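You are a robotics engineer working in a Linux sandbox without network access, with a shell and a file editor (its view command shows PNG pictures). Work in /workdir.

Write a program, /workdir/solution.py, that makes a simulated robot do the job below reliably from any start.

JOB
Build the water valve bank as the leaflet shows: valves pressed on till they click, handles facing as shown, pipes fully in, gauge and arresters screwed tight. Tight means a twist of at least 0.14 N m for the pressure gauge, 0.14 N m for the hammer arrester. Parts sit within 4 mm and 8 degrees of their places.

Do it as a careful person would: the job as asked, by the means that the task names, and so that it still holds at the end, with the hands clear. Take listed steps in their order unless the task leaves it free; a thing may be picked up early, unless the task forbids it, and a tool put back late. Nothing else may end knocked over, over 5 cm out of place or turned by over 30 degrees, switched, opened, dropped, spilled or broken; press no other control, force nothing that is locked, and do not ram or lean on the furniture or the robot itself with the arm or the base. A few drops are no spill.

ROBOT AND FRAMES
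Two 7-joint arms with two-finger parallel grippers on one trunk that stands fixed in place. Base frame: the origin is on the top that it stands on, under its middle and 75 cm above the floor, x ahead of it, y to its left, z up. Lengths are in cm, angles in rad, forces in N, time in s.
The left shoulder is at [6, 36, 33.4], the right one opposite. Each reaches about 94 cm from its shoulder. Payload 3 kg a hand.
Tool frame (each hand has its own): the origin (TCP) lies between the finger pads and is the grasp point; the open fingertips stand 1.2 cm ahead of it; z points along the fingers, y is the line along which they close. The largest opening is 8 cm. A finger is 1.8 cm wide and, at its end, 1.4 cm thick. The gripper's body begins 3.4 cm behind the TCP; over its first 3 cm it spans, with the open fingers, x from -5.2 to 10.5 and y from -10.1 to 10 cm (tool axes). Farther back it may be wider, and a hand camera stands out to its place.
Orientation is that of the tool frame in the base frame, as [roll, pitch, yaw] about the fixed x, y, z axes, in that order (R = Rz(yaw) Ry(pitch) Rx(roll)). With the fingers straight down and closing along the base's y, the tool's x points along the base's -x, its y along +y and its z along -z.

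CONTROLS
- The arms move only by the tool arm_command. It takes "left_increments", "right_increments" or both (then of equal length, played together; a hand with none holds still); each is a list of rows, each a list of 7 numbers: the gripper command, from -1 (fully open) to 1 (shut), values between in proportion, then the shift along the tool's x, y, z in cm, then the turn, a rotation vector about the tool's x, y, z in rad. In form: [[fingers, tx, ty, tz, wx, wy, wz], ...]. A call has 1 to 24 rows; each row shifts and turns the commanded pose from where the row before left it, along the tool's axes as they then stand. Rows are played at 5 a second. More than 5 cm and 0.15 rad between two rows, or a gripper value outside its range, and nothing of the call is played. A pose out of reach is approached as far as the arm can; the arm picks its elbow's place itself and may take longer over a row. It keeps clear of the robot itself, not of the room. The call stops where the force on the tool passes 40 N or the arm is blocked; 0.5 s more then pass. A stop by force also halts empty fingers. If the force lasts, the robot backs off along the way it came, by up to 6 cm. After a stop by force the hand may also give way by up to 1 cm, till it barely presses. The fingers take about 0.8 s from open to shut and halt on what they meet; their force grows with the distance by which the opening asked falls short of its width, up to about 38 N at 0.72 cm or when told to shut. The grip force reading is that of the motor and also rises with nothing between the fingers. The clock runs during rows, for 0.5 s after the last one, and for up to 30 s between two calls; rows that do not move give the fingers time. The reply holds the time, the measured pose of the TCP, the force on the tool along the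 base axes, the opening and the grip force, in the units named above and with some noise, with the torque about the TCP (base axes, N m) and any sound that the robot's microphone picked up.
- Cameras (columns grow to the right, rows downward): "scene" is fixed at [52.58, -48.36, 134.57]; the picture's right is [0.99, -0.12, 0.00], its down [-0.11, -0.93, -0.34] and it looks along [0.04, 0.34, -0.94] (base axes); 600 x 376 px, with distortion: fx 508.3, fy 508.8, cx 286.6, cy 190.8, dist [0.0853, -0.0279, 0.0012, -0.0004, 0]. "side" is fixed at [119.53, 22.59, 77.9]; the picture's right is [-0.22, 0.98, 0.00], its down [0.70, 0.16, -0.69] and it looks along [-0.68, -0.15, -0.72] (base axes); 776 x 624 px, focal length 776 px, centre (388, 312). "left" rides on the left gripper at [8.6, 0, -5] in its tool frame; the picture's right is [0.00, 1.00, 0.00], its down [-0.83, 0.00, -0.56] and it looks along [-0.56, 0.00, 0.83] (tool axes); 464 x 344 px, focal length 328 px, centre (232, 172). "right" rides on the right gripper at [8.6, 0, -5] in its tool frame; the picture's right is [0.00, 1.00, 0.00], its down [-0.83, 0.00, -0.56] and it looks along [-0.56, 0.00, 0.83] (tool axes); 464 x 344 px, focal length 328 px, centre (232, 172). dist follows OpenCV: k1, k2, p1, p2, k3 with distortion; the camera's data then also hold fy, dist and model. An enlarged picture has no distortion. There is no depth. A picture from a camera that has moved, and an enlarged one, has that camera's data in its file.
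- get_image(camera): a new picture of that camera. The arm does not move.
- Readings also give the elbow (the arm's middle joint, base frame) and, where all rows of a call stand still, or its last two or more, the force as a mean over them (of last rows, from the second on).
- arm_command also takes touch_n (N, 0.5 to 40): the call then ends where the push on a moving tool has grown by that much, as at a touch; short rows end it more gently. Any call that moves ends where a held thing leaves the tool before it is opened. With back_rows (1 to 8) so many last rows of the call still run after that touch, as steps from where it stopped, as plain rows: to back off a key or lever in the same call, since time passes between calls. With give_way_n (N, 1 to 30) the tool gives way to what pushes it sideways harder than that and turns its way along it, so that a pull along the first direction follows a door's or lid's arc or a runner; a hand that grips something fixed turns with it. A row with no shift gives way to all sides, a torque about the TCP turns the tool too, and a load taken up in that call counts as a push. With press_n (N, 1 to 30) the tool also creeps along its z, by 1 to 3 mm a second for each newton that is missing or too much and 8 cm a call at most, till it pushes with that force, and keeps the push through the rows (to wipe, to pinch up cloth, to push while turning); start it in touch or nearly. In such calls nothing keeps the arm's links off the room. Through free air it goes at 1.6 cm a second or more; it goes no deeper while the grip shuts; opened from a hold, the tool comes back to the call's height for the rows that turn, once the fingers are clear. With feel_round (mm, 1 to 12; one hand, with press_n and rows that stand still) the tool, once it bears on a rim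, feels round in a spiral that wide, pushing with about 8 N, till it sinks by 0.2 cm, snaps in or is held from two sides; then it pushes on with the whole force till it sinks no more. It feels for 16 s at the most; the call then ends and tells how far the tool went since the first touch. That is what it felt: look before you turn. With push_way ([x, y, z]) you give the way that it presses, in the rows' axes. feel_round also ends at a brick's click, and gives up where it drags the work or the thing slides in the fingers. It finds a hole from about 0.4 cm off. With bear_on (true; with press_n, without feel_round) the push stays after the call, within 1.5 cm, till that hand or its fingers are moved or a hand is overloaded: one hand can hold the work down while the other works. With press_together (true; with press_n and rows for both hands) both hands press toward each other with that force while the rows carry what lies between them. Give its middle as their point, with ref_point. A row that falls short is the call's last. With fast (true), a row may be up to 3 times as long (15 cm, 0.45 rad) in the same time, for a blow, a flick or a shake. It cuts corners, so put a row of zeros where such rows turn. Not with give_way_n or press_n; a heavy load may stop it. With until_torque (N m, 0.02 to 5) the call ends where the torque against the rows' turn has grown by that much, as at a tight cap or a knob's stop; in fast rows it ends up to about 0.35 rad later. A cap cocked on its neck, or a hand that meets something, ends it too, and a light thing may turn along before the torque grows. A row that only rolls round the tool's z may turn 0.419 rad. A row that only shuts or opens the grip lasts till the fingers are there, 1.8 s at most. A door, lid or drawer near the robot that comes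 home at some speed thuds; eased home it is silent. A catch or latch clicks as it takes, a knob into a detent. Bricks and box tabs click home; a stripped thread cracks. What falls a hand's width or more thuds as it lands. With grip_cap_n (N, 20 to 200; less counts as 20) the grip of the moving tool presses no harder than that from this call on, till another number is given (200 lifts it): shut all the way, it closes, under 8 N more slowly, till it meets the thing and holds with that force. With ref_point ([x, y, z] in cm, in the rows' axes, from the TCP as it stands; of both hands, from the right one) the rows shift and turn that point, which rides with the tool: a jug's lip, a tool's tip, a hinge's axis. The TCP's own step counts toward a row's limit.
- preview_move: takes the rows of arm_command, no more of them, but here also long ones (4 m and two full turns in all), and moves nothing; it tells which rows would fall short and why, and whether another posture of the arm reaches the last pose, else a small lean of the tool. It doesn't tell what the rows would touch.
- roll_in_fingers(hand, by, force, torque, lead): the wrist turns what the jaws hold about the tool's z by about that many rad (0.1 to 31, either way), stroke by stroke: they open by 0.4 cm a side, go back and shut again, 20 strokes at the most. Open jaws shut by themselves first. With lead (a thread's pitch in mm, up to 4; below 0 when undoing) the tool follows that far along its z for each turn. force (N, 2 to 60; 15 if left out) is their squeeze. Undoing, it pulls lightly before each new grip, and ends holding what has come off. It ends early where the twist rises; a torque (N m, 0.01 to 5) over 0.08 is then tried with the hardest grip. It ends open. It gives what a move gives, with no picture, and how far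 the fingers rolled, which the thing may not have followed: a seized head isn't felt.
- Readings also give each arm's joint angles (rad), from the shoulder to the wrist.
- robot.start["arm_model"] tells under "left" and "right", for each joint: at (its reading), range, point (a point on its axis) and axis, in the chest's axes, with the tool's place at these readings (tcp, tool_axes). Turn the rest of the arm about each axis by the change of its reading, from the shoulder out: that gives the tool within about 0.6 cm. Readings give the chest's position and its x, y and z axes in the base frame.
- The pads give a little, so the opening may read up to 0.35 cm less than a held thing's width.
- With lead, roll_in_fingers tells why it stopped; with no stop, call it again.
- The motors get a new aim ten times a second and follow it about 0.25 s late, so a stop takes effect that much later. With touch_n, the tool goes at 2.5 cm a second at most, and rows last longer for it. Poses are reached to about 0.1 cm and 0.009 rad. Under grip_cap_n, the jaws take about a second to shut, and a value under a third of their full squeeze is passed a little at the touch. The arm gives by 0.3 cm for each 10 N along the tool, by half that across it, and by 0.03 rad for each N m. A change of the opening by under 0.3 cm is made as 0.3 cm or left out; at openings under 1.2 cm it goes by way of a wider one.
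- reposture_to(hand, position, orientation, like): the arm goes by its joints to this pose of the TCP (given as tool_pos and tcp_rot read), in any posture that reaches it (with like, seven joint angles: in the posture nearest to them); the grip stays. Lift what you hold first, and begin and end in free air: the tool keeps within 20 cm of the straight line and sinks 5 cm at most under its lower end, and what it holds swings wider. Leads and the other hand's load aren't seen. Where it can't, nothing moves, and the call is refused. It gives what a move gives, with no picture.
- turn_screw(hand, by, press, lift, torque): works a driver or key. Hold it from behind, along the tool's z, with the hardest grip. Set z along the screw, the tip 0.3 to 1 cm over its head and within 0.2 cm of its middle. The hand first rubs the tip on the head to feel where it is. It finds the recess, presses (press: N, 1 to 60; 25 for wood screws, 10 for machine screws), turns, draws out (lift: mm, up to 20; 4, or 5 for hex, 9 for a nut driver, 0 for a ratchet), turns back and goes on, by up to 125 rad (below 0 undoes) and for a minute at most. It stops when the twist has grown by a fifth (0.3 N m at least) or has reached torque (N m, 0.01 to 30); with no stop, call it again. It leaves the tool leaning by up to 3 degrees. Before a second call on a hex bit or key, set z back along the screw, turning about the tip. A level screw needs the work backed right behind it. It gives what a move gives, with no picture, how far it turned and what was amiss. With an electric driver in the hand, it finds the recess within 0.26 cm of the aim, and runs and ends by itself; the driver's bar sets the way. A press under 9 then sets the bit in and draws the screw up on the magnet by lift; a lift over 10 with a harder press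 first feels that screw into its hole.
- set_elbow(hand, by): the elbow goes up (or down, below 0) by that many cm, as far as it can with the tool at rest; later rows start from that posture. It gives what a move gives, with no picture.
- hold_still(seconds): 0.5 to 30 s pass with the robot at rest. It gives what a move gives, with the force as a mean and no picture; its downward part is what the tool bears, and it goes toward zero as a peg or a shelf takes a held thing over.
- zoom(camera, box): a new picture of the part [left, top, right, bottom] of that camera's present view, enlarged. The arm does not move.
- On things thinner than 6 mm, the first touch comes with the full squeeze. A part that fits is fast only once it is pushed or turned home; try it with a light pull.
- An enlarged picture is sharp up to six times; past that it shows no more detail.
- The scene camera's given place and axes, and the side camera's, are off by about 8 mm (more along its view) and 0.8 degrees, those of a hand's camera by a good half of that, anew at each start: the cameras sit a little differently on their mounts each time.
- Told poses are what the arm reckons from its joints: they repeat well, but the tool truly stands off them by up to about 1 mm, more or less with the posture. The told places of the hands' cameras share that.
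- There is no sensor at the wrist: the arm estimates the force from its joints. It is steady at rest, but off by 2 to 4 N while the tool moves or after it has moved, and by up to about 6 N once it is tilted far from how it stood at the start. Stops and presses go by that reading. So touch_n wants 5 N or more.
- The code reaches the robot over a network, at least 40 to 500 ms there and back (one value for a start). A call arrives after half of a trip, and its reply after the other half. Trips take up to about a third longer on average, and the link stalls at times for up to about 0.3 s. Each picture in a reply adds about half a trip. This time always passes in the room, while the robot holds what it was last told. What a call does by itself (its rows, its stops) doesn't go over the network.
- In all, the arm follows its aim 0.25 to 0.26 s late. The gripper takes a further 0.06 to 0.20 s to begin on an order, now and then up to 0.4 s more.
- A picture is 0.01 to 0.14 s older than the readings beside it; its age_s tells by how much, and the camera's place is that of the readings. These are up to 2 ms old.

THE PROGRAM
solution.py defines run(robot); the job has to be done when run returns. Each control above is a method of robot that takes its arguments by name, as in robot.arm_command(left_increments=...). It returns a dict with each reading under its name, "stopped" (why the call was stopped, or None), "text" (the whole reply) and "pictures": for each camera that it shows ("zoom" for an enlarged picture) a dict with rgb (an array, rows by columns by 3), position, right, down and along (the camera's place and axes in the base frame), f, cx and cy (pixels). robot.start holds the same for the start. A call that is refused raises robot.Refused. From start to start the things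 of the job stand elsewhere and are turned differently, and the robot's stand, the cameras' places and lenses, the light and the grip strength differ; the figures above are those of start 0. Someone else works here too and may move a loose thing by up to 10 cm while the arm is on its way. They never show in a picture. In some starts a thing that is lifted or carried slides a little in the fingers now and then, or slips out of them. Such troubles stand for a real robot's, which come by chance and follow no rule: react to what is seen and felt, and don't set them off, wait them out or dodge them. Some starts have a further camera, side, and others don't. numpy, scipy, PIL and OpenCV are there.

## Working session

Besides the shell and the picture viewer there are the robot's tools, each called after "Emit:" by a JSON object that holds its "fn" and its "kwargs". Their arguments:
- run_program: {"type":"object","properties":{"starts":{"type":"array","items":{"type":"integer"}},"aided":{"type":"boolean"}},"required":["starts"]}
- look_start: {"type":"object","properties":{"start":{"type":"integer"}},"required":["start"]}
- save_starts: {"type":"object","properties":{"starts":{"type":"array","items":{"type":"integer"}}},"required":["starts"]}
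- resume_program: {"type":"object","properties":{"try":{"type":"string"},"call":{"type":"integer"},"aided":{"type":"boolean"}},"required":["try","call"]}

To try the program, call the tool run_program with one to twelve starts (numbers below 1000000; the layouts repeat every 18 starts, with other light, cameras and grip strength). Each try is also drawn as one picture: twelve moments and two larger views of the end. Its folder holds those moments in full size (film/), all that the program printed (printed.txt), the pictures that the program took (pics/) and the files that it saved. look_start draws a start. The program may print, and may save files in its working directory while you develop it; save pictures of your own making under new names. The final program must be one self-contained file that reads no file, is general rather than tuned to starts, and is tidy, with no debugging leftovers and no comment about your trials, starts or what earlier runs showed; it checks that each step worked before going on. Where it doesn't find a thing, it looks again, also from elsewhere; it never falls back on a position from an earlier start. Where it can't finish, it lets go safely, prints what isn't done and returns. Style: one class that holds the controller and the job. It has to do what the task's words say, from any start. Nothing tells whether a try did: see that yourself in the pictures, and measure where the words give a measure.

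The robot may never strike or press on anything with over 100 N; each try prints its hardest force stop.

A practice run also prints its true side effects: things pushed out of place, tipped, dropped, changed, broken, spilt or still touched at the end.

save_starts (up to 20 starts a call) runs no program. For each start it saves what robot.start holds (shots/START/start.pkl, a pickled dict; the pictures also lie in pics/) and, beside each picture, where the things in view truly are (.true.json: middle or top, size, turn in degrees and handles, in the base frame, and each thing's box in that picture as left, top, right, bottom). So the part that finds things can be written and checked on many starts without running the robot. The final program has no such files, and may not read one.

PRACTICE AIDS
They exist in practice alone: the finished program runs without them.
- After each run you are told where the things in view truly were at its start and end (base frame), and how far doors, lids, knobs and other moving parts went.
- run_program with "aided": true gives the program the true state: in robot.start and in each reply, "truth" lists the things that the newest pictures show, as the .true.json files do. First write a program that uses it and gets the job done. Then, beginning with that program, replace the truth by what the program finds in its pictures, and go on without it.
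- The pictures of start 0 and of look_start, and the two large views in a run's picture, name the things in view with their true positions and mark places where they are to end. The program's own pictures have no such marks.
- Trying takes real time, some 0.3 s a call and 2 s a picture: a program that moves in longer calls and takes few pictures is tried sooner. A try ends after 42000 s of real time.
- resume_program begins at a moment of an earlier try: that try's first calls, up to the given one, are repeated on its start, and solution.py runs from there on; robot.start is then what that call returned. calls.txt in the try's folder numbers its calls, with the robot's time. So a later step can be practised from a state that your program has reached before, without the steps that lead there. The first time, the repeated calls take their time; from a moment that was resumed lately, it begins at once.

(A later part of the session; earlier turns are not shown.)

```bash
cd /workdir && cat src/60_looking.py src/70_handling.py
```

```text
    # ------------------------------------------------------------ looking

    def look(self, camera, box=None):
        if camera in HANDS:
            picture = self.call("get_image", camera=camera)["pictures"][camera]
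        else:
            height, width = self.fixed_cameras[camera]["rgb"].shape[:2]
            picture = self.call("zoom", camera=camera, box=box or [0, 0, width, height])["pictures"]["zoom"]
        screens = [self.stand, self.rack]
        for hand in HANDS:
            screens += hand_bodies(self.tool(hand), self.width(hand), hand != camera)
            screens += self.link_bodies(hand, self.joints(hand)) if hand != camera else []
        return view_of(picture, self.mounts[camera], screens)

    def tile(self, camera, x):
        """An enlarged view from a fixed camera of the board around that x."""
        whole = view_of(self.fixed_cameras[camera], self.mounts[camera])
        middle = apply(self.board.pose, (x, 3, 3))
        half = whole.size / 2 * min(48 * scale_at(whole, middle) / whole.size[1], 1)
        centre = np.clip(project(whole, middle), half, whole.size - half)
        return self.look(camera, np.clip([centre - half, centre + half], 0, whole.size).ravel().tolist())

    def peer(self, hand, station):
        """A view from a station, which is given in the board's frame; None if the hand cannot get there."""
        x, y, distance, side, lean = station
        pose = self.board.pose @ looking_at((x, y, 3), distance, side, lean)
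        if hand_room([pose], self.width(hand), self.obstacles(hand), 3) < 2:
            return None
        try:
            self.travel(hand, pose)
        except RuntimeError:
            return None
        return self.look(hand)

    def put_board(self, pose):
        """At the start the manifold lies in the middle of the board, and so tells where that is."""
        for thing in (self.bank, self.board, self.rack, self.unseen):
            thing.pose = pose

    def find_bank(self):
        def views():
            yield from (self.look(camera) for camera in self.fixed_cameras)
            for hand, side in zip(HANDS, (1, -1)):
                self.travel(hand, looking_at((55, side * 10, 0), 55, math.pi, 0))
                yield self.look(hand)
                self.park(hand)

        pose = next((pose for view in views() if (pose := manifold_in(view)) is not None), None)
        if pose is None:
            raise RuntimeError("the manifold was not found")
        self.bank.shape, self.board.shape, self.rack.shape = MANIFOLD.shape, BOARD, RACK
        self.unseen.shape = UNSEEN_PARTS
        self.put_board(pose)

    def align_fixed_cameras(self):
        """Corrects their places by the bank, and finds the leaflet with them."""
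        sightings = []
        for camera in self.fixed_cameras:
            mount = self.mounts[camera]
            mount.pose = np.eye(4)
            mount.aligned = fit(self.bank, [self.tile(camera, 0)], [], [freedom(mount, 0.9, 0.015)],
                                (4, 3, 2, 1, 0.5, 0.25)) > 0.6
            if mount.aligned:
                mount.gain = mount.gain * balance([self.look(camera)], self.board, [self.bank])
            else:
                mount.pose = np.eye(4)
            sightings.append(leaflet_in(self.look(camera), self.board))
        clarity, pose = max(sightings, key=lambda sighting: sighting[0])
        self.leaflet.shape, self.leaflet.pose = (LEAFLET, pose) if clarity > 0.07 else (BEHIND_BOARD, self.board.pose)

    def calibrate(self):
        """Finds where each hand's camera truly sits, and with them where the bank is."""
        views = []
        for hand in ("right", "left"):
            self.align_fixed_cameras()
            own = []
            for station in CALIBRATION_STATIONS:
                if len(own) < 4 and (view := self.peer(hand, station)):
                    if not views + own and (pose := manifold_in(view)) is not None:
                        self.put_board(pose)
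                    own.append(view)
            self.park(hand)
            views += own
            free = [level_freedom(self.bank)] + [freedom(self.mounts[name], (0.4, 0.4, 0.9), 0.01) for name in HANDS]
            fit(self.bank, views, [], free, (1.5, 1.0, 0.6))
            free += [freedom(view.station, 0.05, 0.001) for view in views]
            if len(own) < 2 or fit(self.bank, views, [], free, (0.4, 0.2, 0.12)) < 0.6:
                raise RuntimeError(f"the {hand} hand's camera could not be calibrated")
            self.put_board(self.bank.pose)
            self.mounts[hand].gain = balance(own, self.board, [self.bank])
        self.align_fixed_cameras()

    def needed(self, kind):
        """How many parts of the kind should be lying about."""
        taken = self.mounted + [hold.part for hold in self.held.values()]
        return sum(seat.kind is kind for seat in STEPS) - sum(thing.kind is kind for thing in taken)

    def missing(self):
        return [kind for kind in KINDS if sum(thing.kind is kind for thing in self.loose) < self.needed(kind)]

    def search(self, views):
        """Checks the known loose parts against the views, and seeks the missing ones in them."""
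        for thing in list(self.loose):
            others = self.scenery(thing)
            if any(in_sight(view, thing, others) > 0.8 for view in views):
                trial = confirmed(thing, views, self.grounds, others)
                self.loose = without(self.loose, thing) + [trial] * int(trial.match > 0.55)
        for usual in (True, True, False):
            for thing in new_parts(views, self.missing(), usual, self.grounds, self.scenery()):
                if any(thing.kind is kind for kind in self.missing()):
                    self.loose.append(thing)

    def survey(self):
        """Looks the board over, from further stations as long as any part is missing."""
        self.unseen.shape = UNSEEN_PARTS
        for hand in HANDS:
            self.park(hand)
        cameras = [camera for camera in self.fixed_cameras if self.mounts[camera].aligned]
        if self.mounted:
            any(self.follow_bank(self.tile(camera, 0)) is not None for camera in cameras)
        for stations in SURVEY_STATIONS:
            views = [self.tile(camera, x) for camera in cameras for x in (-30, -8, 29)]
            for hand, own in stations.items():
                views = [view for station in own if (view := self.peer(hand, station))] + views
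                self.park(hand)
            self.search(views)
            if not self.missing():
                break
        self.unseen.shape = []

    def glance(self, view, target):
        """Brings what a hand's view shows up to date; returns whether the target is still there."""
        for thing in list(self.loose):
            others, trial = self.scenery(thing), copy_of(thing)
            if thing is target or in_sight(view, thing, others) > 0.8:
                trial.match = settle(trial, [view], self.grounds, others)
                if trial.match < (0.5 if thing is target else 0.35):
                    self.loose = without(self.loose, thing)
                elif thing is target or gap(trial.pose, thing.pose)[0] > 0.7:
                    bed(trial, [view], self.grounds, others)
                    thing.pose = trial.pose
        kinds = [kind for kind in KINDS if self.needed(kind)]
        self.loose += [thing for thing in new_parts([view], kinds, True, self.grounds, self.scenery()) if thing.match > 0.68]
        return any(thing is target for thing in self.loose)

    def holds(self, hand):
        return abs(self.width(hand) - self.held[hand].width) < 0.55

    def check_hold(self, hand):
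        """Measures how the part sits in the fingers: as it was taken, unless the view shows that it slid."""
        hold, view, tool = self.held[hand], self.look(hand), self.tool(hand)

        def trial(drop, slack, spans):
            thing = body(hold.part.shape, raised(tool @ hold.taken, -drop), kind=hold.part.kind)
            turn = slack * (0.005 + 0.015 * Y + 0.03 * thing.kind.handle * np.abs(hold.taken[:3, 2]))
            free = part_freedom(thing, (0.08 * slack, 0.06, 0.06 * slack), turn, tool, inverse(hold.taken)[:3, 3])
            thing.match = fit(thing, [view], self.scenery(hold.part), [free], spans)
            return thing

        best = steady = trial(0, 1, (0.3, 0.15, 0.1))
        for drop in (0, 0.8, 1.6, 2.6):
            if best.match < 0.88:
                slid = trial(drop, 8, (0.8, 0.4, 0.2, 0.12, 0.1))
                best = slid if slid.match > max(best.match, steady.match + 0.1) else best
        if not self.holds(hand) or best.match < 0.4:
            raise RuntimeError(f"the {hold.part.kind.name} is not in the {hand} hand as it should be")
        hold.part.pose, hold.grip = best.pose, inverse(tool) @ best.pose
        if best is not steady:
            hold.taken = hold.grip
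        return view

    def follow_bank(self, view, *left_out):
        """The manifold lies loose, so it is found anew; returns its pose as this very view shows it, or None."""
        shape = sum((moved(thing.shape, thing.place) for thing in without(self.mounted, *left_out)), self.bank.shape)
        in_the_way = self.loose + list(left_out)

        def trial(pose, slack, spans):
            built = body(shape, pose)
            free = freedom(built, (slack, slack, 0.12), (0.002, 0.002, slack / 25))
            built.match = fit(built, [view], in_the_way, [free], spans)
            return built

        best = trial(self.bank.pose, 0.2, (0.4, 0.2, 0.12))
        if best.match < 0.8:
            far = trial(self.bank.pose, 1.5, (1.5, 1.0, 0.6, 0.3, 0.2, 0.12))
            best = far if far.match > best.match + 0.04 else best
        if best.match < 0.5 and (pose := manifold_in(view)) is not None:
            best = max(best, trial(pose, 1.0, (0.6, 0.3, 0.2, 0.12)), key=lambda built: built.match)
        if best.match < 0.45:
            return None
        self.bank.pose = frame(best.pose[:3, 3] * (1, 1, 0), axes_from(Z, best.pose[:3, 0]))
        for thing in without(self.mounted, *(hold.part for hold in self.held.values())):
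            thing.pose = self.bank.pose @ thing.place
        return best.pose

    def seat_in(self, view, seat, thing):
        """The seat's pose as this very view shows it, which takes out the errors of arm and camera."""
        pose = self.follow_bank(view, thing)
        if pose is None:
            raise RuntimeError("the manifold is not where it was")
        return frame(apply(pose, seat.pose[:3, 3]), (self.bank.pose @ seat.pose)[:3, :3])

    def check_seat(self, view, thing):
        """Measures how a mounted part stands on its seat; returns whether that is as the leaflet shows."""
        trial = copy_of(thing)
        place = self.seat_in(view, thing.seat, thing)
        trial.pose = place @ inverse(thing.seat.pose) @ thing.place
        free = part_freedom(trial, (0.05, 0.05, 1.0), (0.005, 0.005, 0.3), None, (0, 0, 0))
        if fit(trial, [view], self.scenery(thing), [free], (1.5, 0.8, 0.4, 0.2, 0.12)) < 0.45:
            self.mounted = without(self.mounted, thing)
            raise RuntimeError(f"the {thing.kind.name} did not stay on its seat")
        offset = inverse(place) @ trial.pose
        height, spin = offset[2, 3], rotvec(offset)[2]
        thing.place = raised(thing.seat.pose, height * (height > 0.3)) @ turned(spin * Z)
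        thing.pose = self.bank.pose @ thing.place
        return height < 0.3 and abs(spin) < 0.07

    # ------------------------------------------------------------ choosing how to hold a part

    def placing(self, hand, grip, kind, place):
        """The best tool pose that puts a part so held at the place, with its cost; or None."""
        things, options = self.things(), []
        for spin in [0] if kind.handle else around(12):
            tool = place @ turned(spin * Z) @ inverse(grip)
            room = hand_room([tool, raised(tool, 3)], 2 * kind.girth + 1.2, things, 1.2)
            if room > 0.3 and (posture := self.posture_for(hand, [raised(tool, 12), raised(tool, 5), tool], things)):
                options.append((posture[1] + 1.2 - room, tool))
        return min(options, key=lambda option: option[0], default=None)

    def grasp_options(self, parts):
        """Free ways to take the parts from above, roughly cheapest first, with the least cost still to come."""
        options, things = [], self.things()
        for thing in parts:
            squares = np.array([grasp.pose for grasp in thing.kind.grasps])
            for flip, (skew, penalty) in itertools.product(thing.kind.flips, SKEWS):
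                tools = thing.pose @ flip @ squares @ skew
                options += [(grasp.cost + penalty + 2.5 * math.acos(-max(tool[2, 2], -1)), thing, flip, grasp, skew, tool)
                            for k in np.flatnonzero(tools[:, 2, 2] < -0.7)
                            for grasp, tool in [(thing.kind.grasps[k], tools[k])] if grasp.use != MOUNT or not penalty]
        options.sort(key=lambda option: option[0])
        for first in range(0, len(options), 100):
            batch = options[first:first + 100]
            tools, widths = np.array([option[5] for option in batch]), np.array([option[3].width for option in batch])
            plays = [(widths + play, grasp_rooms(tools, widths + play, things), penalty) for play, penalty in ((1.6, 0), (0.9, 0.6))]
            for k, (cost, thing, flip, grasp, skew, tool) in enumerate(batch):
                extra, opening = min((penalty + 2 * max(0.5 - rooms[k], 0) if rooms[k] > 0.12 else math.inf, openings[k])
                                     for openings, rooms, penalty in plays)
                if extra < math.inf and hand_room([flip @ grasp.pose], grasp.width + 0.4, [body(thing.shape)], 0.1) > 0.03:
                    extra += 1.5 * sum(distance < 1 and angle < 0.3 for distance, angle in (gap(tool, snag) for snag in self.snags))
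                    yield cost, SimpleNamespace(cost=cost + extra, part=thing, flip=flip, grasp=grasp, skew=skew,
                                                tool=tool, opening=opening)

    def plan_pick(self, parts, seat=None):
        """The cheapest free and reachable way to take one of the parts, for that seat or just away."""
        things, best, reaches, placings = self.things(), None, {}, {}
        for least, plan in self.grasp_options(parts):
            if best and least + 0.15 > best.cost:
                break
            for hand in HANDS if not best or plan.cost + 0.15 < best.cost else ():
                way = [backed(plan.tool, 16), backed(plan.tool, 7), plan.tool]
                region = hand, id(plan.part), (5 * plan.tool[:3, ::2][:, :2]).round().astype(int).tobytes()
                if plan.cost + reaches.get(region, 0) + 0.15 > (best.cost if best else 1e9):
                    continue
                posture = self.posture_for(hand, way, things)
                reaches[region] = posture[1] if posture else math.inf
                total = plan.cost + reaches[region]
                if posture and seat and plan.grasp.use == MOUNT:
                    key = hand, seat.kind.handle and id(plan.grasp)
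                    if key not in placings:
                        placings[key] = self.placing(hand, inverse(plan.grasp.pose), seat.kind, self.bank.pose @ seat.pose)
                    total += 0.3 * placings[key][0] if placings[key] else math.inf
                if total < (best.cost if best else math.inf):
                    best = SimpleNamespace(**{**vars(plan), "hand": hand, "cost": total})
        return best

    def plan_meeting(self, giver, seat):
        """Where the other hand can take the part over by its top; the hands lean toward each other."""
        taker, hold, things, options = OTHER[giver], self.held[giver], self.things(), []
        kind = hold.part.kind
        giving = hand_bodies(np.eye(4), hold.width) + hand_bodies(np.eye(4), hold.width + 1.6)
        mounting = [grasp for grasp in kind.grasps if grasp.use == MOUNT]
        for flip, grasp in itertools.product(kind.flips, mounting):
            relative = hold.grip @ flip @ grasp.pose
            room = hand_room([backed(relative, distance) for distance in (0, 3, 7)], grasp.width + 1.4, giving, 1.0)
            if room > 0.15:
                options.append((grasp.cost - room, flip, grasp, relative))
        toward = math.atan2(*(self.arms[taker].points[0] - self.arms[giver].points[0])[1::-1])
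        best = None
        for cost, flip, grasp, relative in sorted(options, key=lambda option: option[0])[:10]:
            if best and cost + 0.6 > best.cost:
                break
            placing = self.placing(taker, inverse(grasp.pose), kind, self.bank.pose @ seat.pose)
            meeting = frame(relative[:3, 3] / 2, axes_from(Z + relative[:3, 2] - 0.05 * X, Z - relative[:3, 2]))
            for (spot, height), swing, roll in itertools.product(MEETING_SPOTS, (0, -0.4, 0.4), (0, -0.4, 0.4)):
                total = cost + 0.3 * placing[0] + 0.05 * height + 0.2 * abs(roll) if placing else math.inf
                if total + 0.6 > (best.cost if best else 1e9):
                    continue
                axes = axes_from(-Z, heading(toward + swing)) @ rot(roll * X)
                offer = frame(apply(self.board.pose, spot) + (12 + height) * Z, axes) @ inverse(meeting)
                take = offer @ relative
                if hand_room([offer, take], 6, things, 3) < 2.2:
                    continue
                first = self.posture_for(giver, [offer, backed(offer, 12)], things)
                if first:
                    arm = self.arm_bodies(giver, first[0], hold.width)
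                    second = self.posture_for(taker, [backed(take, 18), backed(take, 7), take], things + arm)
                    if second and total + first[1] + second[1] < (best.cost if best else math.inf):
                        best = SimpleNamespace(cost=total + first[1] + second[1], offer=offer, flip=flip, grasp=grasp)
        return best

    # ------------------------------------------------------------ taking, passing and putting down

    def shut_on(self, hand, thing, grasp):
        self.fingers[hand] = 1.0
        self.stay(hand, 1, grip_cap_n=200)
        if abs(self.width(hand) - grasp.width) > 0.55:
            self.open_to(hand, min(grasp.width + 1.6, 8))
            raise RuntimeError(f"the {hand} hand missed the {thing.kind.name}")
        met, closing = inverse(thing.pose) @ self.tool(hand), grasp.pose[:3, 1]
        centred = met[:3, 3] + closing * (closing @ (grasp.pose[:3, 3] - met[:3, 3]))
        grip = inverse(frame(centred, np.roll(axes_from(closing, met[:3, 2]), -1, axis=1)))
        self.held[hand] = SimpleNamespace(part=thing, grip=grip, taken=grip, width=self.width(hand), lay=thing.pose)

    def let_go(self, hand, play=1.2):
        self.open_to(hand, min(self.held.pop(hand).width + play, 8))

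    def approach(self, plan):
        self.park(OTHER[plan.hand])
        self.travel(plan.hand, backed(plan.tool, 16), backed(plan.tool, 7), plan.tool)
        self.open_to(plan.hand, plan.opening)

    def pick(self, plan):
        """Closes in on a part, looking twice on the way; returns False if things are not as planned."""
        hand, thing = plan.hand, plan.part
        self.approach(plan)
        for distance in (7, 2.5):
            present = self.glance(self.look(hand), thing)
            tool = thing.pose @ plan.flip @ plan.grasp.pose @ plan.skew
            shift, turn = gap(tool, plan.tool)
            room = grasp_rooms(tool[None], np.array([plan.opening]), self.things())[0]
            if not present or shift > 1.5 or turn > 0.3 or room < -0.03:
                self.slide(hand, backed(plan.tool, 16))
                return False
            self.move(hand, backed(tool, distance), **({"touch_n": 10} if distance < 7 else {}))
        self.snags.append(tool)
        self.move(hand, tool, 0.5, touch_n=10)
        thing.pose = thing.pose @ plan.flip
        self.shut_on(hand, thing, plan.grasp)
        self.snags.pop()
        self.loose = without(self.loose, thing)
        self.move(hand, raised(self.tool(hand), 3), 1.0)
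        self.slide(hand, raised(self.tool(hand), 10))
        self.check_hold(hand)
        return True

    def hand_over(self, giver, meeting):
        taker, hold = OTHER[giver], self.held[giver]
        self.travel(giver, meeting.offer, backed(meeting.offer, 12))
        self.check_hold(giver)
        take = hold.part.pose @ meeting.flip @ meeting.grasp.pose
        self.open_to(taker, meeting.grasp.width + 1.4)
        self.travel(taker, backed(take, 18), backed(take, 7), take)
        self.move(taker, backed(take, 6))
        self.check_hold(giver)
        thing = body(hold.part.shape, hold.part.pose @ meeting.flip, kind=hold.part.kind)
        free = part_freedom(thing, 0.12, 0.01, None, thing.kind.middle)
        fit(thing, [self.look(taker)], self.scenery(), [free], (0.5, 0.25, 0.12))
        take = thing.pose @ meeting.grasp.pose
        if hand_room([take], self.width(taker), hand_bodies(self.tool(giver), hold.width), 1) < 0:
            raise RuntimeError(f"the {thing.kind.name} has slid too far to be passed on")
        self.move(taker, backed(take, 2.5), 1.5)
        self.move(taker, take, 0.5, touch_n=10)
        self.shut_on(taker, thing, meeting.grasp)
        self.let_go(giver, 1.6)
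        self.move(giver, backed(self.tool(giver), 12), 2.0)
        self.check_hold(taker)
        self.park(giver)

    def put_down(self, hand):
        """Sets the part on a free spot of the board: upright if the hold allows, else as it lay."""
        hold, things, options = self.held[hand], self.things(), []
        kind = hold.part.kind
        rest = kind.rests[0].pose if hold.grip[2, 2] < -0.7 else frame(axes=hold.lay[:3, :3])
        rest = frame(-apply(rest, kind.middle) * (1, 1, 0) - apply(rest, corners_of(kind.shape))[:, 2].min() * Z) @ rest
        for spot, spin in itertools.product(FREE_SPOTS, around(8)):
            place = self.board.pose @ frame((*spot, BOARD_TOP), rot(spin * Z)) @ rest
            tool = place @ inverse(hold.grip)
            room = min(clearance(apply(place, kind.skin.points), without(things, self.table, self.board), 3),
                       hand_room([tool, backed(tool, 5)], hold.width + 1.2, without(things, self.table, self.board), 3))
            if room > 0.8:
                reach = np.linalg.norm(tool[:2, 3] - self.arms[hand].points[0, :2])
                options.append((0.03 * abs(reach - 48) - room, tool, place))
        best = (math.inf, None, None)
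        for cost, tool, place in sorted(options, key=lambda option: option[0]):
            if cost + 0.3 < best[0] and (posture := self.posture_for(hand, [raised(tool, 13), tool], things)):
                best = min(best, (cost + 2 * posture[1], tool, place), key=lambda option: option[0])
        _, tool, place = best
        if tool is None:
            raise RuntimeError(f"there is no free spot for the {kind.name}")
        self.travel(hand, raised(tool, 13), tool)
        self.move(hand, raised(tool, 2), touch_n=10)
        self.slide(hand, raised(tool, -1.0), 0.2, touch_n=6)
        self.let_go(hand)
        self.loose.append(body(kind.shape, place, kind=kind))
        self.withdraw(hand)

    def withdraw(self, hand):
        self.slide(hand, backed(self.tool(hand), 4), 1.5)
        self.slide(hand, raised(self.tool(hand), 9))

    def fetch(self, seat):
        """Ends with a hand holding a part for the seat by its top, along its axis; returns that hand."""
        surveyed = False
        for _ in range(8):
            wanted = [thing for thing in self.loose if thing.kind is seat.kind]
            plan = self.plan_pick(wanted, seat)
            if plan is None and not surveyed:
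                self.survey()
                surveyed = True
                continue
            if plan is None:
                plan = self.plan_pick([other for other in without(self.loose, *wanted) if any(
                    np.linalg.norm(middle_of(other) - middle_of(thing)) < 8 for thing in wanted)])
            if plan is None:
                break
            if not self.pick(plan):
                continue
            if plan.part.kind is seat.kind and plan.grasp.use == MOUNT:
                return plan.hand
            if plan.part.kind is seat.kind and plan.grasp.use == PASS and (meeting := self.plan_meeting(plan.hand, seat)):
                self.hand_over(plan.hand, meeting)
                return OTHER[plan.hand]
            self.put_down(plan.hand)
        raise RuntimeError(f"no {seat.kind.name} could be taken")
```

```bash
cd /workdir && cat src/80_joining.py && cat dev/log.py mk.sh rs.sh tr.sh tmp/h1.py dev/sub.py
```

```text
    # ------------------------------------------------------------ joining

    def aim(self, hand, seat):
        """Looks at the held part and its seat; returns the tool pose that would seat it."""
        hold = self.held[hand]
        place = self.seat_in(self.check_hold(hand), seat, hold.part)
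        if not seat.kind.handle:
            place[:3, :3] = axes_from(Z, hold.part.pose[:3, 0])
        return place @ inverse(hold.grip)

    def push(self, hand, force, **options):
        """Presses straight down for a while; returns how far the hand sank."""
        before = self.tool(hand)
        self.stay(hand, 8, press_n=force, push_way=(-before[2, :3]).tolist(), **options)
        return before[2, 3] - self.tool(hand)[2, 3]

    def set_on(self, hand, seat):
        """Brings the held part down till it has entered its mate, and counts it as mounted."""
        kind, place, thing = seat.kind, self.bank.pose @ seat.pose, self.held[hand].part
        placing = self.placing(hand, self.held[hand].grip, kind, place)
        if placing is None:
            raise RuntimeError(f"the {kind.name} cannot be seated the way it is held")
        top = max([11.0] + [other.pose[2, 3] + other.kind.length for other in self.mounted])
        self.travel(hand, raised(placing[1], top + 3 - place[2, 3]), raised(placing[1], 5), placing[1])
        goal = self.aim(hand, seat)
        self.move(hand, raised(goal, self.tool(hand)[2, 3] - goal[2, 3]))
        self.move(hand, raised(goal, kind.entry + 3), touch_n=10)

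        def entered():
            return self.tool(hand)[2, 3] - goal[2, 3] < kind.entry - 0.35

        for attempt in range(5):
            for height in (1.2, 0.4):
                goal = self.aim(hand, seat)
                self.move(hand, raised(goal, kind.entry + height), 1.0, touch_n=10)
            self.slide(hand, goal, 0.25, touch_n=6)
            feeling = {"feel_round": 1 + attempt} if attempt and not entered() else {}
            self.push(hand, 8 if kind.threaded else 24, **feeling)
            goal = self.aim(hand, seat)
            if entered():
                thing.seat, thing.place, thing.right = seat, seat.pose, False
                self.mounted.append(thing)
                return thing
            self.push(hand, 4)
            self.move(hand, raised(self.tool(hand), 1.5), 0.5)
        raise RuntimeError(f"the {kind.name} did not go onto its mate")

    def press_home(self, hand, seat):
        """Presses till the part sinks no more, squares its handle and lets go; returns whether it is firm."""
        firm = any(self.push(hand, 30) < 0.03 for _ in range(6))
        self.push(hand, 5)
        for _ in range(3 if seat.kind.handle else 0):
            tool, goal = self.tool(hand), self.aim(hand, seat)
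            spin = rotvec(goal[:3, :3] @ tool[:3, :3].T)[2]
            if abs(spin) < 0.03:
                break
            axis = frame(self.held[hand].part.pose[:3, 3])
            self.slide(hand, axis @ turned(spin * Z) @ inverse(axis) @ tool)
        self.let_go(hand)
        return firm

    def screw_tight(self, hand, seat):
        """Runs the part down its thread, then twists on till the fingers slip; returns whether it is tight."""
        width, tool = self.held[hand].width, self.tool(hand)
        centre = self.held[hand].part.pose[:2, 3]
        self.let_go(hand)
        self.slide(hand, frame((*centre, tool[2, 3]), axes_from(-Z, tool[:3, 0])))
        for _ in range(6):
            text = self.call("roll_in_fingers", hand=hand, by=6.28, force=15, torque=0.2, lead=2.0)["text"]
            if "rose" in text or "nothing" in text:
                break
        self.fingers[hand] = 1.0
        self.stay(hand, 1, grip_cap_n=20 if width > 4 else 200)
        self.play(hand, [[1.0, 0, 0, 0, 0, 0, 0.05]] * 9)
        twist = self.stay(hand, 3)[hand + "_wrist_torque"][2]
        self.open_to(hand, width + 1.2)
        return twist - self.stay(hand, 3)[hand + "_wrist_torque"][2] > 1.4 * TIGHT

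    def secure(self, hand, thing):
        """Fastens a held part that has entered its mate, lets go and looks whether it is right."""
        fast = self.screw_tight(hand, thing.seat) if thing.kind.threaded else self.press_home(hand, thing.seat)
        self.move(hand, backed(self.tool(hand), 6), 2.0)
        thing.right = self.check_seat(self.look(hand), thing) and fast
        self.slide(hand, raised(self.tool(hand), 7))

    def grip_again(self, thing):
        """Takes a mounted part by its top once more; returns the hand."""
        plan = self.plan_pick([thing])
        if plan is None or plan.grasp.use != MOUNT:
            raise RuntimeError(f"the mounted {thing.kind.name} cannot be gripped again")
        hand = plan.hand
        self.approach(plan)
        self.move(hand, backed(plan.tool, 7), touch_n=10)
        self.check_seat(self.look(hand), thing)
        tool = thing.pose @ plan.grasp.pose
        self.move(hand, backed(tool, 3), touch_n=10)
        self.move(hand, tool, 0.5, touch_n=10)
        self.shut_on(hand, thing, plan.grasp)
        return hand

    # ------------------------------------------------------------ the job

    def recover(self):
        """Puts down whatever is still held and gets both hands clear."""
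        for hand in HANDS:
            if hand in self.held and (not self.holds(hand) or len(self.held) > 1 or hasattr(self.held[hand].part, "seat")):
                self.let_go(hand)
        for hand in sorted(HANDS, key=lambda hand: hand in self.held):
            if gap(self.tool(hand), PARKING[hand])[0] > 2:
                self.withdraw(hand)
            if hand in self.held:
                self.put_down(hand)
            self.park(hand)

    def mount(self, seat):
        """Gets a part onto the seat and fast, mending what goes wrong on the way; returns whether it did."""
        troubled = False
        for _ in range(8):
            try:
                if troubled:
                    self.recover()
                    self.survey()
                    troubled = False
                thing = next((thing for thing in self.mounted if thing.seat is seat), None)
                if thing and thing.right:
                    return True
                if thing is None:
                    hand = self.fetch(seat)
                    thing = self.set_on(hand, seat)
                else:
                    hand = self.grip_again(thing)
                self.secure(hand, thing)
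            except RuntimeError as trouble:
                print(f"{seat.name}: {trouble}")
                troubled = True
        return False

    def begin(self):
        for hand in HANDS:
            self.slide(hand, raised(self.tool(hand), 8))
            self.park(hand)
        self.find_bank()
        self.calibrate()
        self.survey()

    def work(self):
        try:
            self.begin()
            all(self.mount(seat) for seat in STEPS)
            self.recover()
        except RuntimeError as trouble:
            print(f"Stopped: {trouble}")
        undone = without(STEPS, *(thing.seat for thing in self.mounted if thing.right))
        print("Not done: " + ", ".join(seat.name for seat in undone) if undone else "The valve bank is built.")


def run(robot):
    ValveBankJob(robot).work()

# ======== dev only
import pickle, time, traceback, io, os
RESUME=None
MTRUE=turned(math.pi/4*Z)@frame((40,-32.5,0))
def R_(v,n=2): return np.round(np.asarray(v,float),n).tolist()
GLOBALS=[*KINDS,*STEPS,*(k.shape for k in KINDS),MANIFOLD.shape,BOARD,RACK,LEAFLET,BEHIND_BOARD,UNSEEN_PARTS,UNSEEN_TABLE,TABLE]
GID={id(g):k for k,g in enumerate(GLOBALS)}
def dump_state(j):
    b=io.BytesIO(); p=pickle.Pickler(b); p.persistent_id=lambda o: GID.get(id(o))
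    d={k:v for k,v in j.__dict__.items() if k not in('robot','arms','stand','fixed_cameras','reading') and not callable(v)}
    p.dump(d); return b.getvalue()
def load_state(data):
    u=pickle.Unpickler(io.BytesIO(data)); u.persistent_load=lambda k: GLOBALS[k]; return u.load()
class Spy:
    def __init__(s,r): s.r=r; s.start=r.start; s.Refused=r.Refused; s.log=[]; s.stack=[]; s.st=dict(r.start); s.truth=r.start.get('truth'); s.n=0; s.states={}
    def __getattr__(s,name):
        def f(**kw):
            try: rep=getattr(s.r,name)(**kw)
            except s.r.Refused as e:
                print('   REFUSED',s.n,name,kw.get('hand'),R_(kw.get('position',0),0),str(e)[:150]); raise
            s.n+=1
            s.st.update({k:v for k,v in rep.items() if k!='pictures'})
            h=kw.get('hand') or ('left' if 'left_increments' in kw else 'right')
            if name in('zoom','get_image'):
                s.truth=rep.get('truth'); j=s.job; pic=dict(list(rep['pictures'].values())[0])
                pic['rgb']=cv2.imencode('.jpg',np.asarray(pic['rgb'],np.uint8),[cv2.IMWRITE_JPEG_QUALITY,98,cv2.IMWRITE_JPEG_SAMPLING_FACTOR,cv2.IMWRITE_JPEG_SAMPLING_FACTOR_444])[1]
                s.log.append(dict(cam=kw['camera'],tag='/'.join(s.stack[1:]),n=s.n,step=len(j.mounted),pic=pic,truth=rep.get('truth'),st={k:v for k,v in s.st.items() if k.startswith(('left_','right_','time'))},state=dump_state(j),
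                    mounts={k:m.pose for k,m in j.mounts.items()},mounted=[p.seat.name for p in j.mounted],taken={k:v.taken for k,v in j.held.items()},bank=j.bank.pose,board=j.board.pose,leaflet=j.leaflet.pose,loose=[(p.kind.name,p.pose) for p in j.loose],held={k:(v.part.kind.name,v.grip) for k,v in j.held.items()}))
            elif name!='preview_move':
                extra=[l for l in rep['text'].split('\n') if not l.startswith(('left_','right_','time','chest','truth','stops so far')) and l.strip() and 'joints allow' not in l]
                opts={k:v for k,v in kw.items() if k in('touch_n','press_n','feel_round','until_torque','by')}
                d=np.abs(np.array(rep[h+'_joint angles'])-kw['like']).max() if 'like' in kw else 0
                if extra or d>.3 or 'press_n' in kw or 'by' in kw or s.stack[-1]=='screw_tight' and len(kw.get(h+'_increments',()))==3:
                    print(f"    . {s.n} t{rep['time']:.0f} {s.stack[-1]} {name[:4]} {h[0]} {opts} p{R_(rep[h+'_tool_pos'])} F{rep[h+'_force']} Tz{rep[h+'_wrist_torque'][2]} w{rep[h+'_width']}",f'dq{d:.1f}'*int(d>.3),[e[:150] for e in extra])
            return rep
        return f
def near_truth(spy,c,name):
    ts=[t for t in spy.truth or [] if name.split()[-1] in t['name'] and (name.split()[0] in t['name'])]
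    return min(ts,key=lambda t:np.linalg.norm(np.subtract(t['centre'],c)),default=None)
def centre_of(p): return apply(p.pose,p.kind.middle+(.7*X if p.kind.handle else 0))
def err(spy,p):
    t=near_truth(spy,centre_of(p),p.kind.name)
    return '' if t is None else f"err{R_(centre_of(p)-t['centre'])} y{t['yaw']} t{t['tilt']}/{math.degrees(math.acos(np.clip(p.pose[2,2],-1,1))):.0f}"
def inM(p): return R_(apply(inverse(MTRUE),p),1)
LASTFIT=[0]; FITS=[]
_fit=fit
def fit(*a,**k):
    LASTFIT[0]=_fit(*a,**k); FITS.append(LASTFIT[0]); return LASTFIT[0]
def spied(robot):
    spy=Spy(robot)
    if RESUME:
        saved=pickle.load(open(f'/workdir/runs/{RESUME[0]}/states.pkl','rb')); now=robot.start; spy.start=saved['start']; spy.n=RESUME[1]
    j=ValveBankJob(spy); spy.job=j; cpu={}
    if RESUME:
        j.__dict__.update(load_state(saved[RESUME[1]])); j.reading.update(now)
    spy.states['start']=dict(spy.start)
    def wrap(name):
        f=getattr(j,name)
        def g(*a,**k):
            spy.stack.append(name); t=time.process_time(); nf=len(FITS)
            if name=='mount': print(f"== {a[0].name} call {spy.n} t{spy.st['time']} cpu {time.process_time():.0f}")
            if name in('mount','inspect') or name=='survey' and not j.held: spy.states[spy.n]=dump_state(j)
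            try: r=f(*a,**k)
            except RuntimeError as e:
                if not hasattr(e,'told'): e.told=1; print('   !!',spy.n,'/'.join(spy.stack[2:]),e,'fit',round(LASTFIT[0],2))
                raise
            finally: spy.stack.pop(); cpu[name]=cpu.get(name,0)+time.process_time()-t
            if name=='calibrate': d=inverse(MTRUE)@j.bank.pose; print('  bank',R_(d[:3,3]),R_(rotvec(d)[2],4),{k:R_(m.pose[:3,3]) if k in HANDS else bool(m.aligned) for k,m in j.mounts.items()},'leaflet',R_((inverse(MTRUE)@j.leaflet.pose)[:2,3],1),j.leaflet.shape is LEAFLET)
            if name=='survey': print('  survey',spy.n,'missing',[k.name for k in j.missing()],[(p.kind.name[:1]+p.kind.name.split()[-1][:1],inM(middle_of(p)),R_(p.match)) for p in j.loose if getattr(p,'match',1)<.75],f'{time.process_time()-t:.0f}s')
            if name=='plan_pick': print('  plan',r and (r.hand,r.part.kind.name,inM(middle_of(r.part)),'use',r.grasp.use,'w',r.grasp.width,round(r.opening,2),'lean',R_(angle_between(r.tool[:3,2],-Z)),'cost',R_(r.cost)),f'{time.process_time()-t:.1f}s')
            if name=='plan_meeting': print('  meeting',r and (inM(r.offer[:3,3]),R_(r.cost),R_(r.grasp.cost)),f'{time.process_time()-t:.1f}s')
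            if name=='glance': print('  glance',spy.n,r,err(spy,a[1]),'loose',len(j.loose),'of',sum(j.needed(k) for k in KINDS))
            if name=='check_hold': h=j.held[a[0]]; print(f"  hold {spy.n} {spy.stack[-1]} m{R_(FITS[nf:])}{' SLID' if h.taken is h.grip else ''} w{j.width(a[0])} tcp{R_(inverse(h.grip)[:3,3])} ax{R_(h.grip[:3,2],3)}",err(spy,h.part))
            if name=='follow_bank': spy.bankfit=R_(FITS[nf:])
            if name=='aim': d=inverse(MTRUE)@j.bank.pose; print(f"   aim m{spy.bankfit} part-seat",R_(j.held[a[0]].part.pose[:3,3]-(r@j.held[a[0]].grip)[:3,3]),'bank',R_(d[:2,3]),R_(np.degrees(rotvec(d)[2]),1),'spin',R_(rotvec(r[:3,:3]@j.tool(a[0])[:3,:3].T),3))
            if name=='check_seat': d=inverse(a[1].seat.pose)@a[1].place; print(f"  offset {spy.n} {a[1].seat.name} {r} m{spy.bankfit} {LASTFIT[0]:.2f} z{R_(d[2,3])} spin{R_(np.degrees(rotvec(d)[2]),1)}",err(spy,a[1]))
            return r
        setattr(j,name,g)
    for n in 'work mount calibrate survey plan_pick plan_meeting glance check_hold aim check_seat follow_bank grip_again pick hand_over put_down set_on secure screw_tight press_home recover fetch travel peer find_bank align_fixed_cameras withdraw placing inspect retire'.split():
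        if hasattr(j,n): wrap(n)
    return spy,j,cpu
def run(robot):
    import sys
    spy,j,cpu=spied(robot); out=sys.stdout; sys.stdout=open('trace.txt','w',buffering=1)
    try:
        if RESUME: spy.stack.append('work'); j.begin=lambda:None
        j.work()
    except Exception: traceback.print_exc(file=sys.stdout)
    finally:
        sys.stdout.close(); sys.stdout=out; L=open('trace.txt').read().split('\n')
        print('troubles',sum('!!' in l for l in L),[l[6:110] for l in L if '!!' in l][:3]); print(L[-2][:150])
        pickle.dump(spy.log,open('log.pkl','wb')); pickle.dump(spy.states,open('states.pkl','wb')); print('cpu',round(time.process_time()),{k:round(v) for k,v in cpu.items() if v>40 and k not in('work','mount','fetch')})
#!/bin/bash
cd /workdir; cat src/*.py "$@" > solution.py; python3 -c "import time; t=time.time(); import solution; print('import ok',round(time.time()-t,1))"
#!/bin/bash
# rs.sh RUN CALL: dev build that resumes
cd /workdir; sed "s/^RESUME=None/RESUME=('$1',$2)/" dev/log.py > tmp/log_rs.py; ./mk.sh tmp/log_rs.py
#!/bin/bash
# tr.sh run [from-call] [to-call]: compact trace
awk -v a=${2:-0} -v b=${3:-99999} '{n=""; if($1=="."||$1=="!!"||$1=="hold"||$1=="glance"||$1=="offset"||$1=="survey"||$1=="REFUSED")n=$2; if(n!="")c=n+0; if(c>=a&&c<=b)print}' /workdir/runs/$1/trace.txt | sed -e 's/stopped in row \([0-9]*\) ([a-z]* hand): the force on the tool changed by as much.*/TOUCH row \1/' -e 's/the [a-z]* tool went since the first touch/went/' -e 's/, /,/g' -e 's/it sank and bears again.*/SANK/' -e "s/'//g" | cut -c1-${W:-210}
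exec(open('/workdir/dev/off.py').read()); exec(open('/workdir/dev/log.py').read())
j=stub(4); d=load_state(dump_state(j)); print(list(d), d['loose'][0].kind is j.loose[0].kind, d['grounds'][0] is d['board'], len(dump_state(j)))
def sub(f,a,b,n=1):
    f='/workdir/'+f; s=open(f).read(); assert a in s,(f,a); open(f,'w').write(s.replace(a,b) if n==0 else s.replace(a,b,n))
def cut(f,start,end,new):
    s=open('/workdir/'+f).read(); a=s.index(start); b=s.index(end,a) if end else len(s); open('/workdir/'+f,'w').write(s[:a]+new+s[b:])
```

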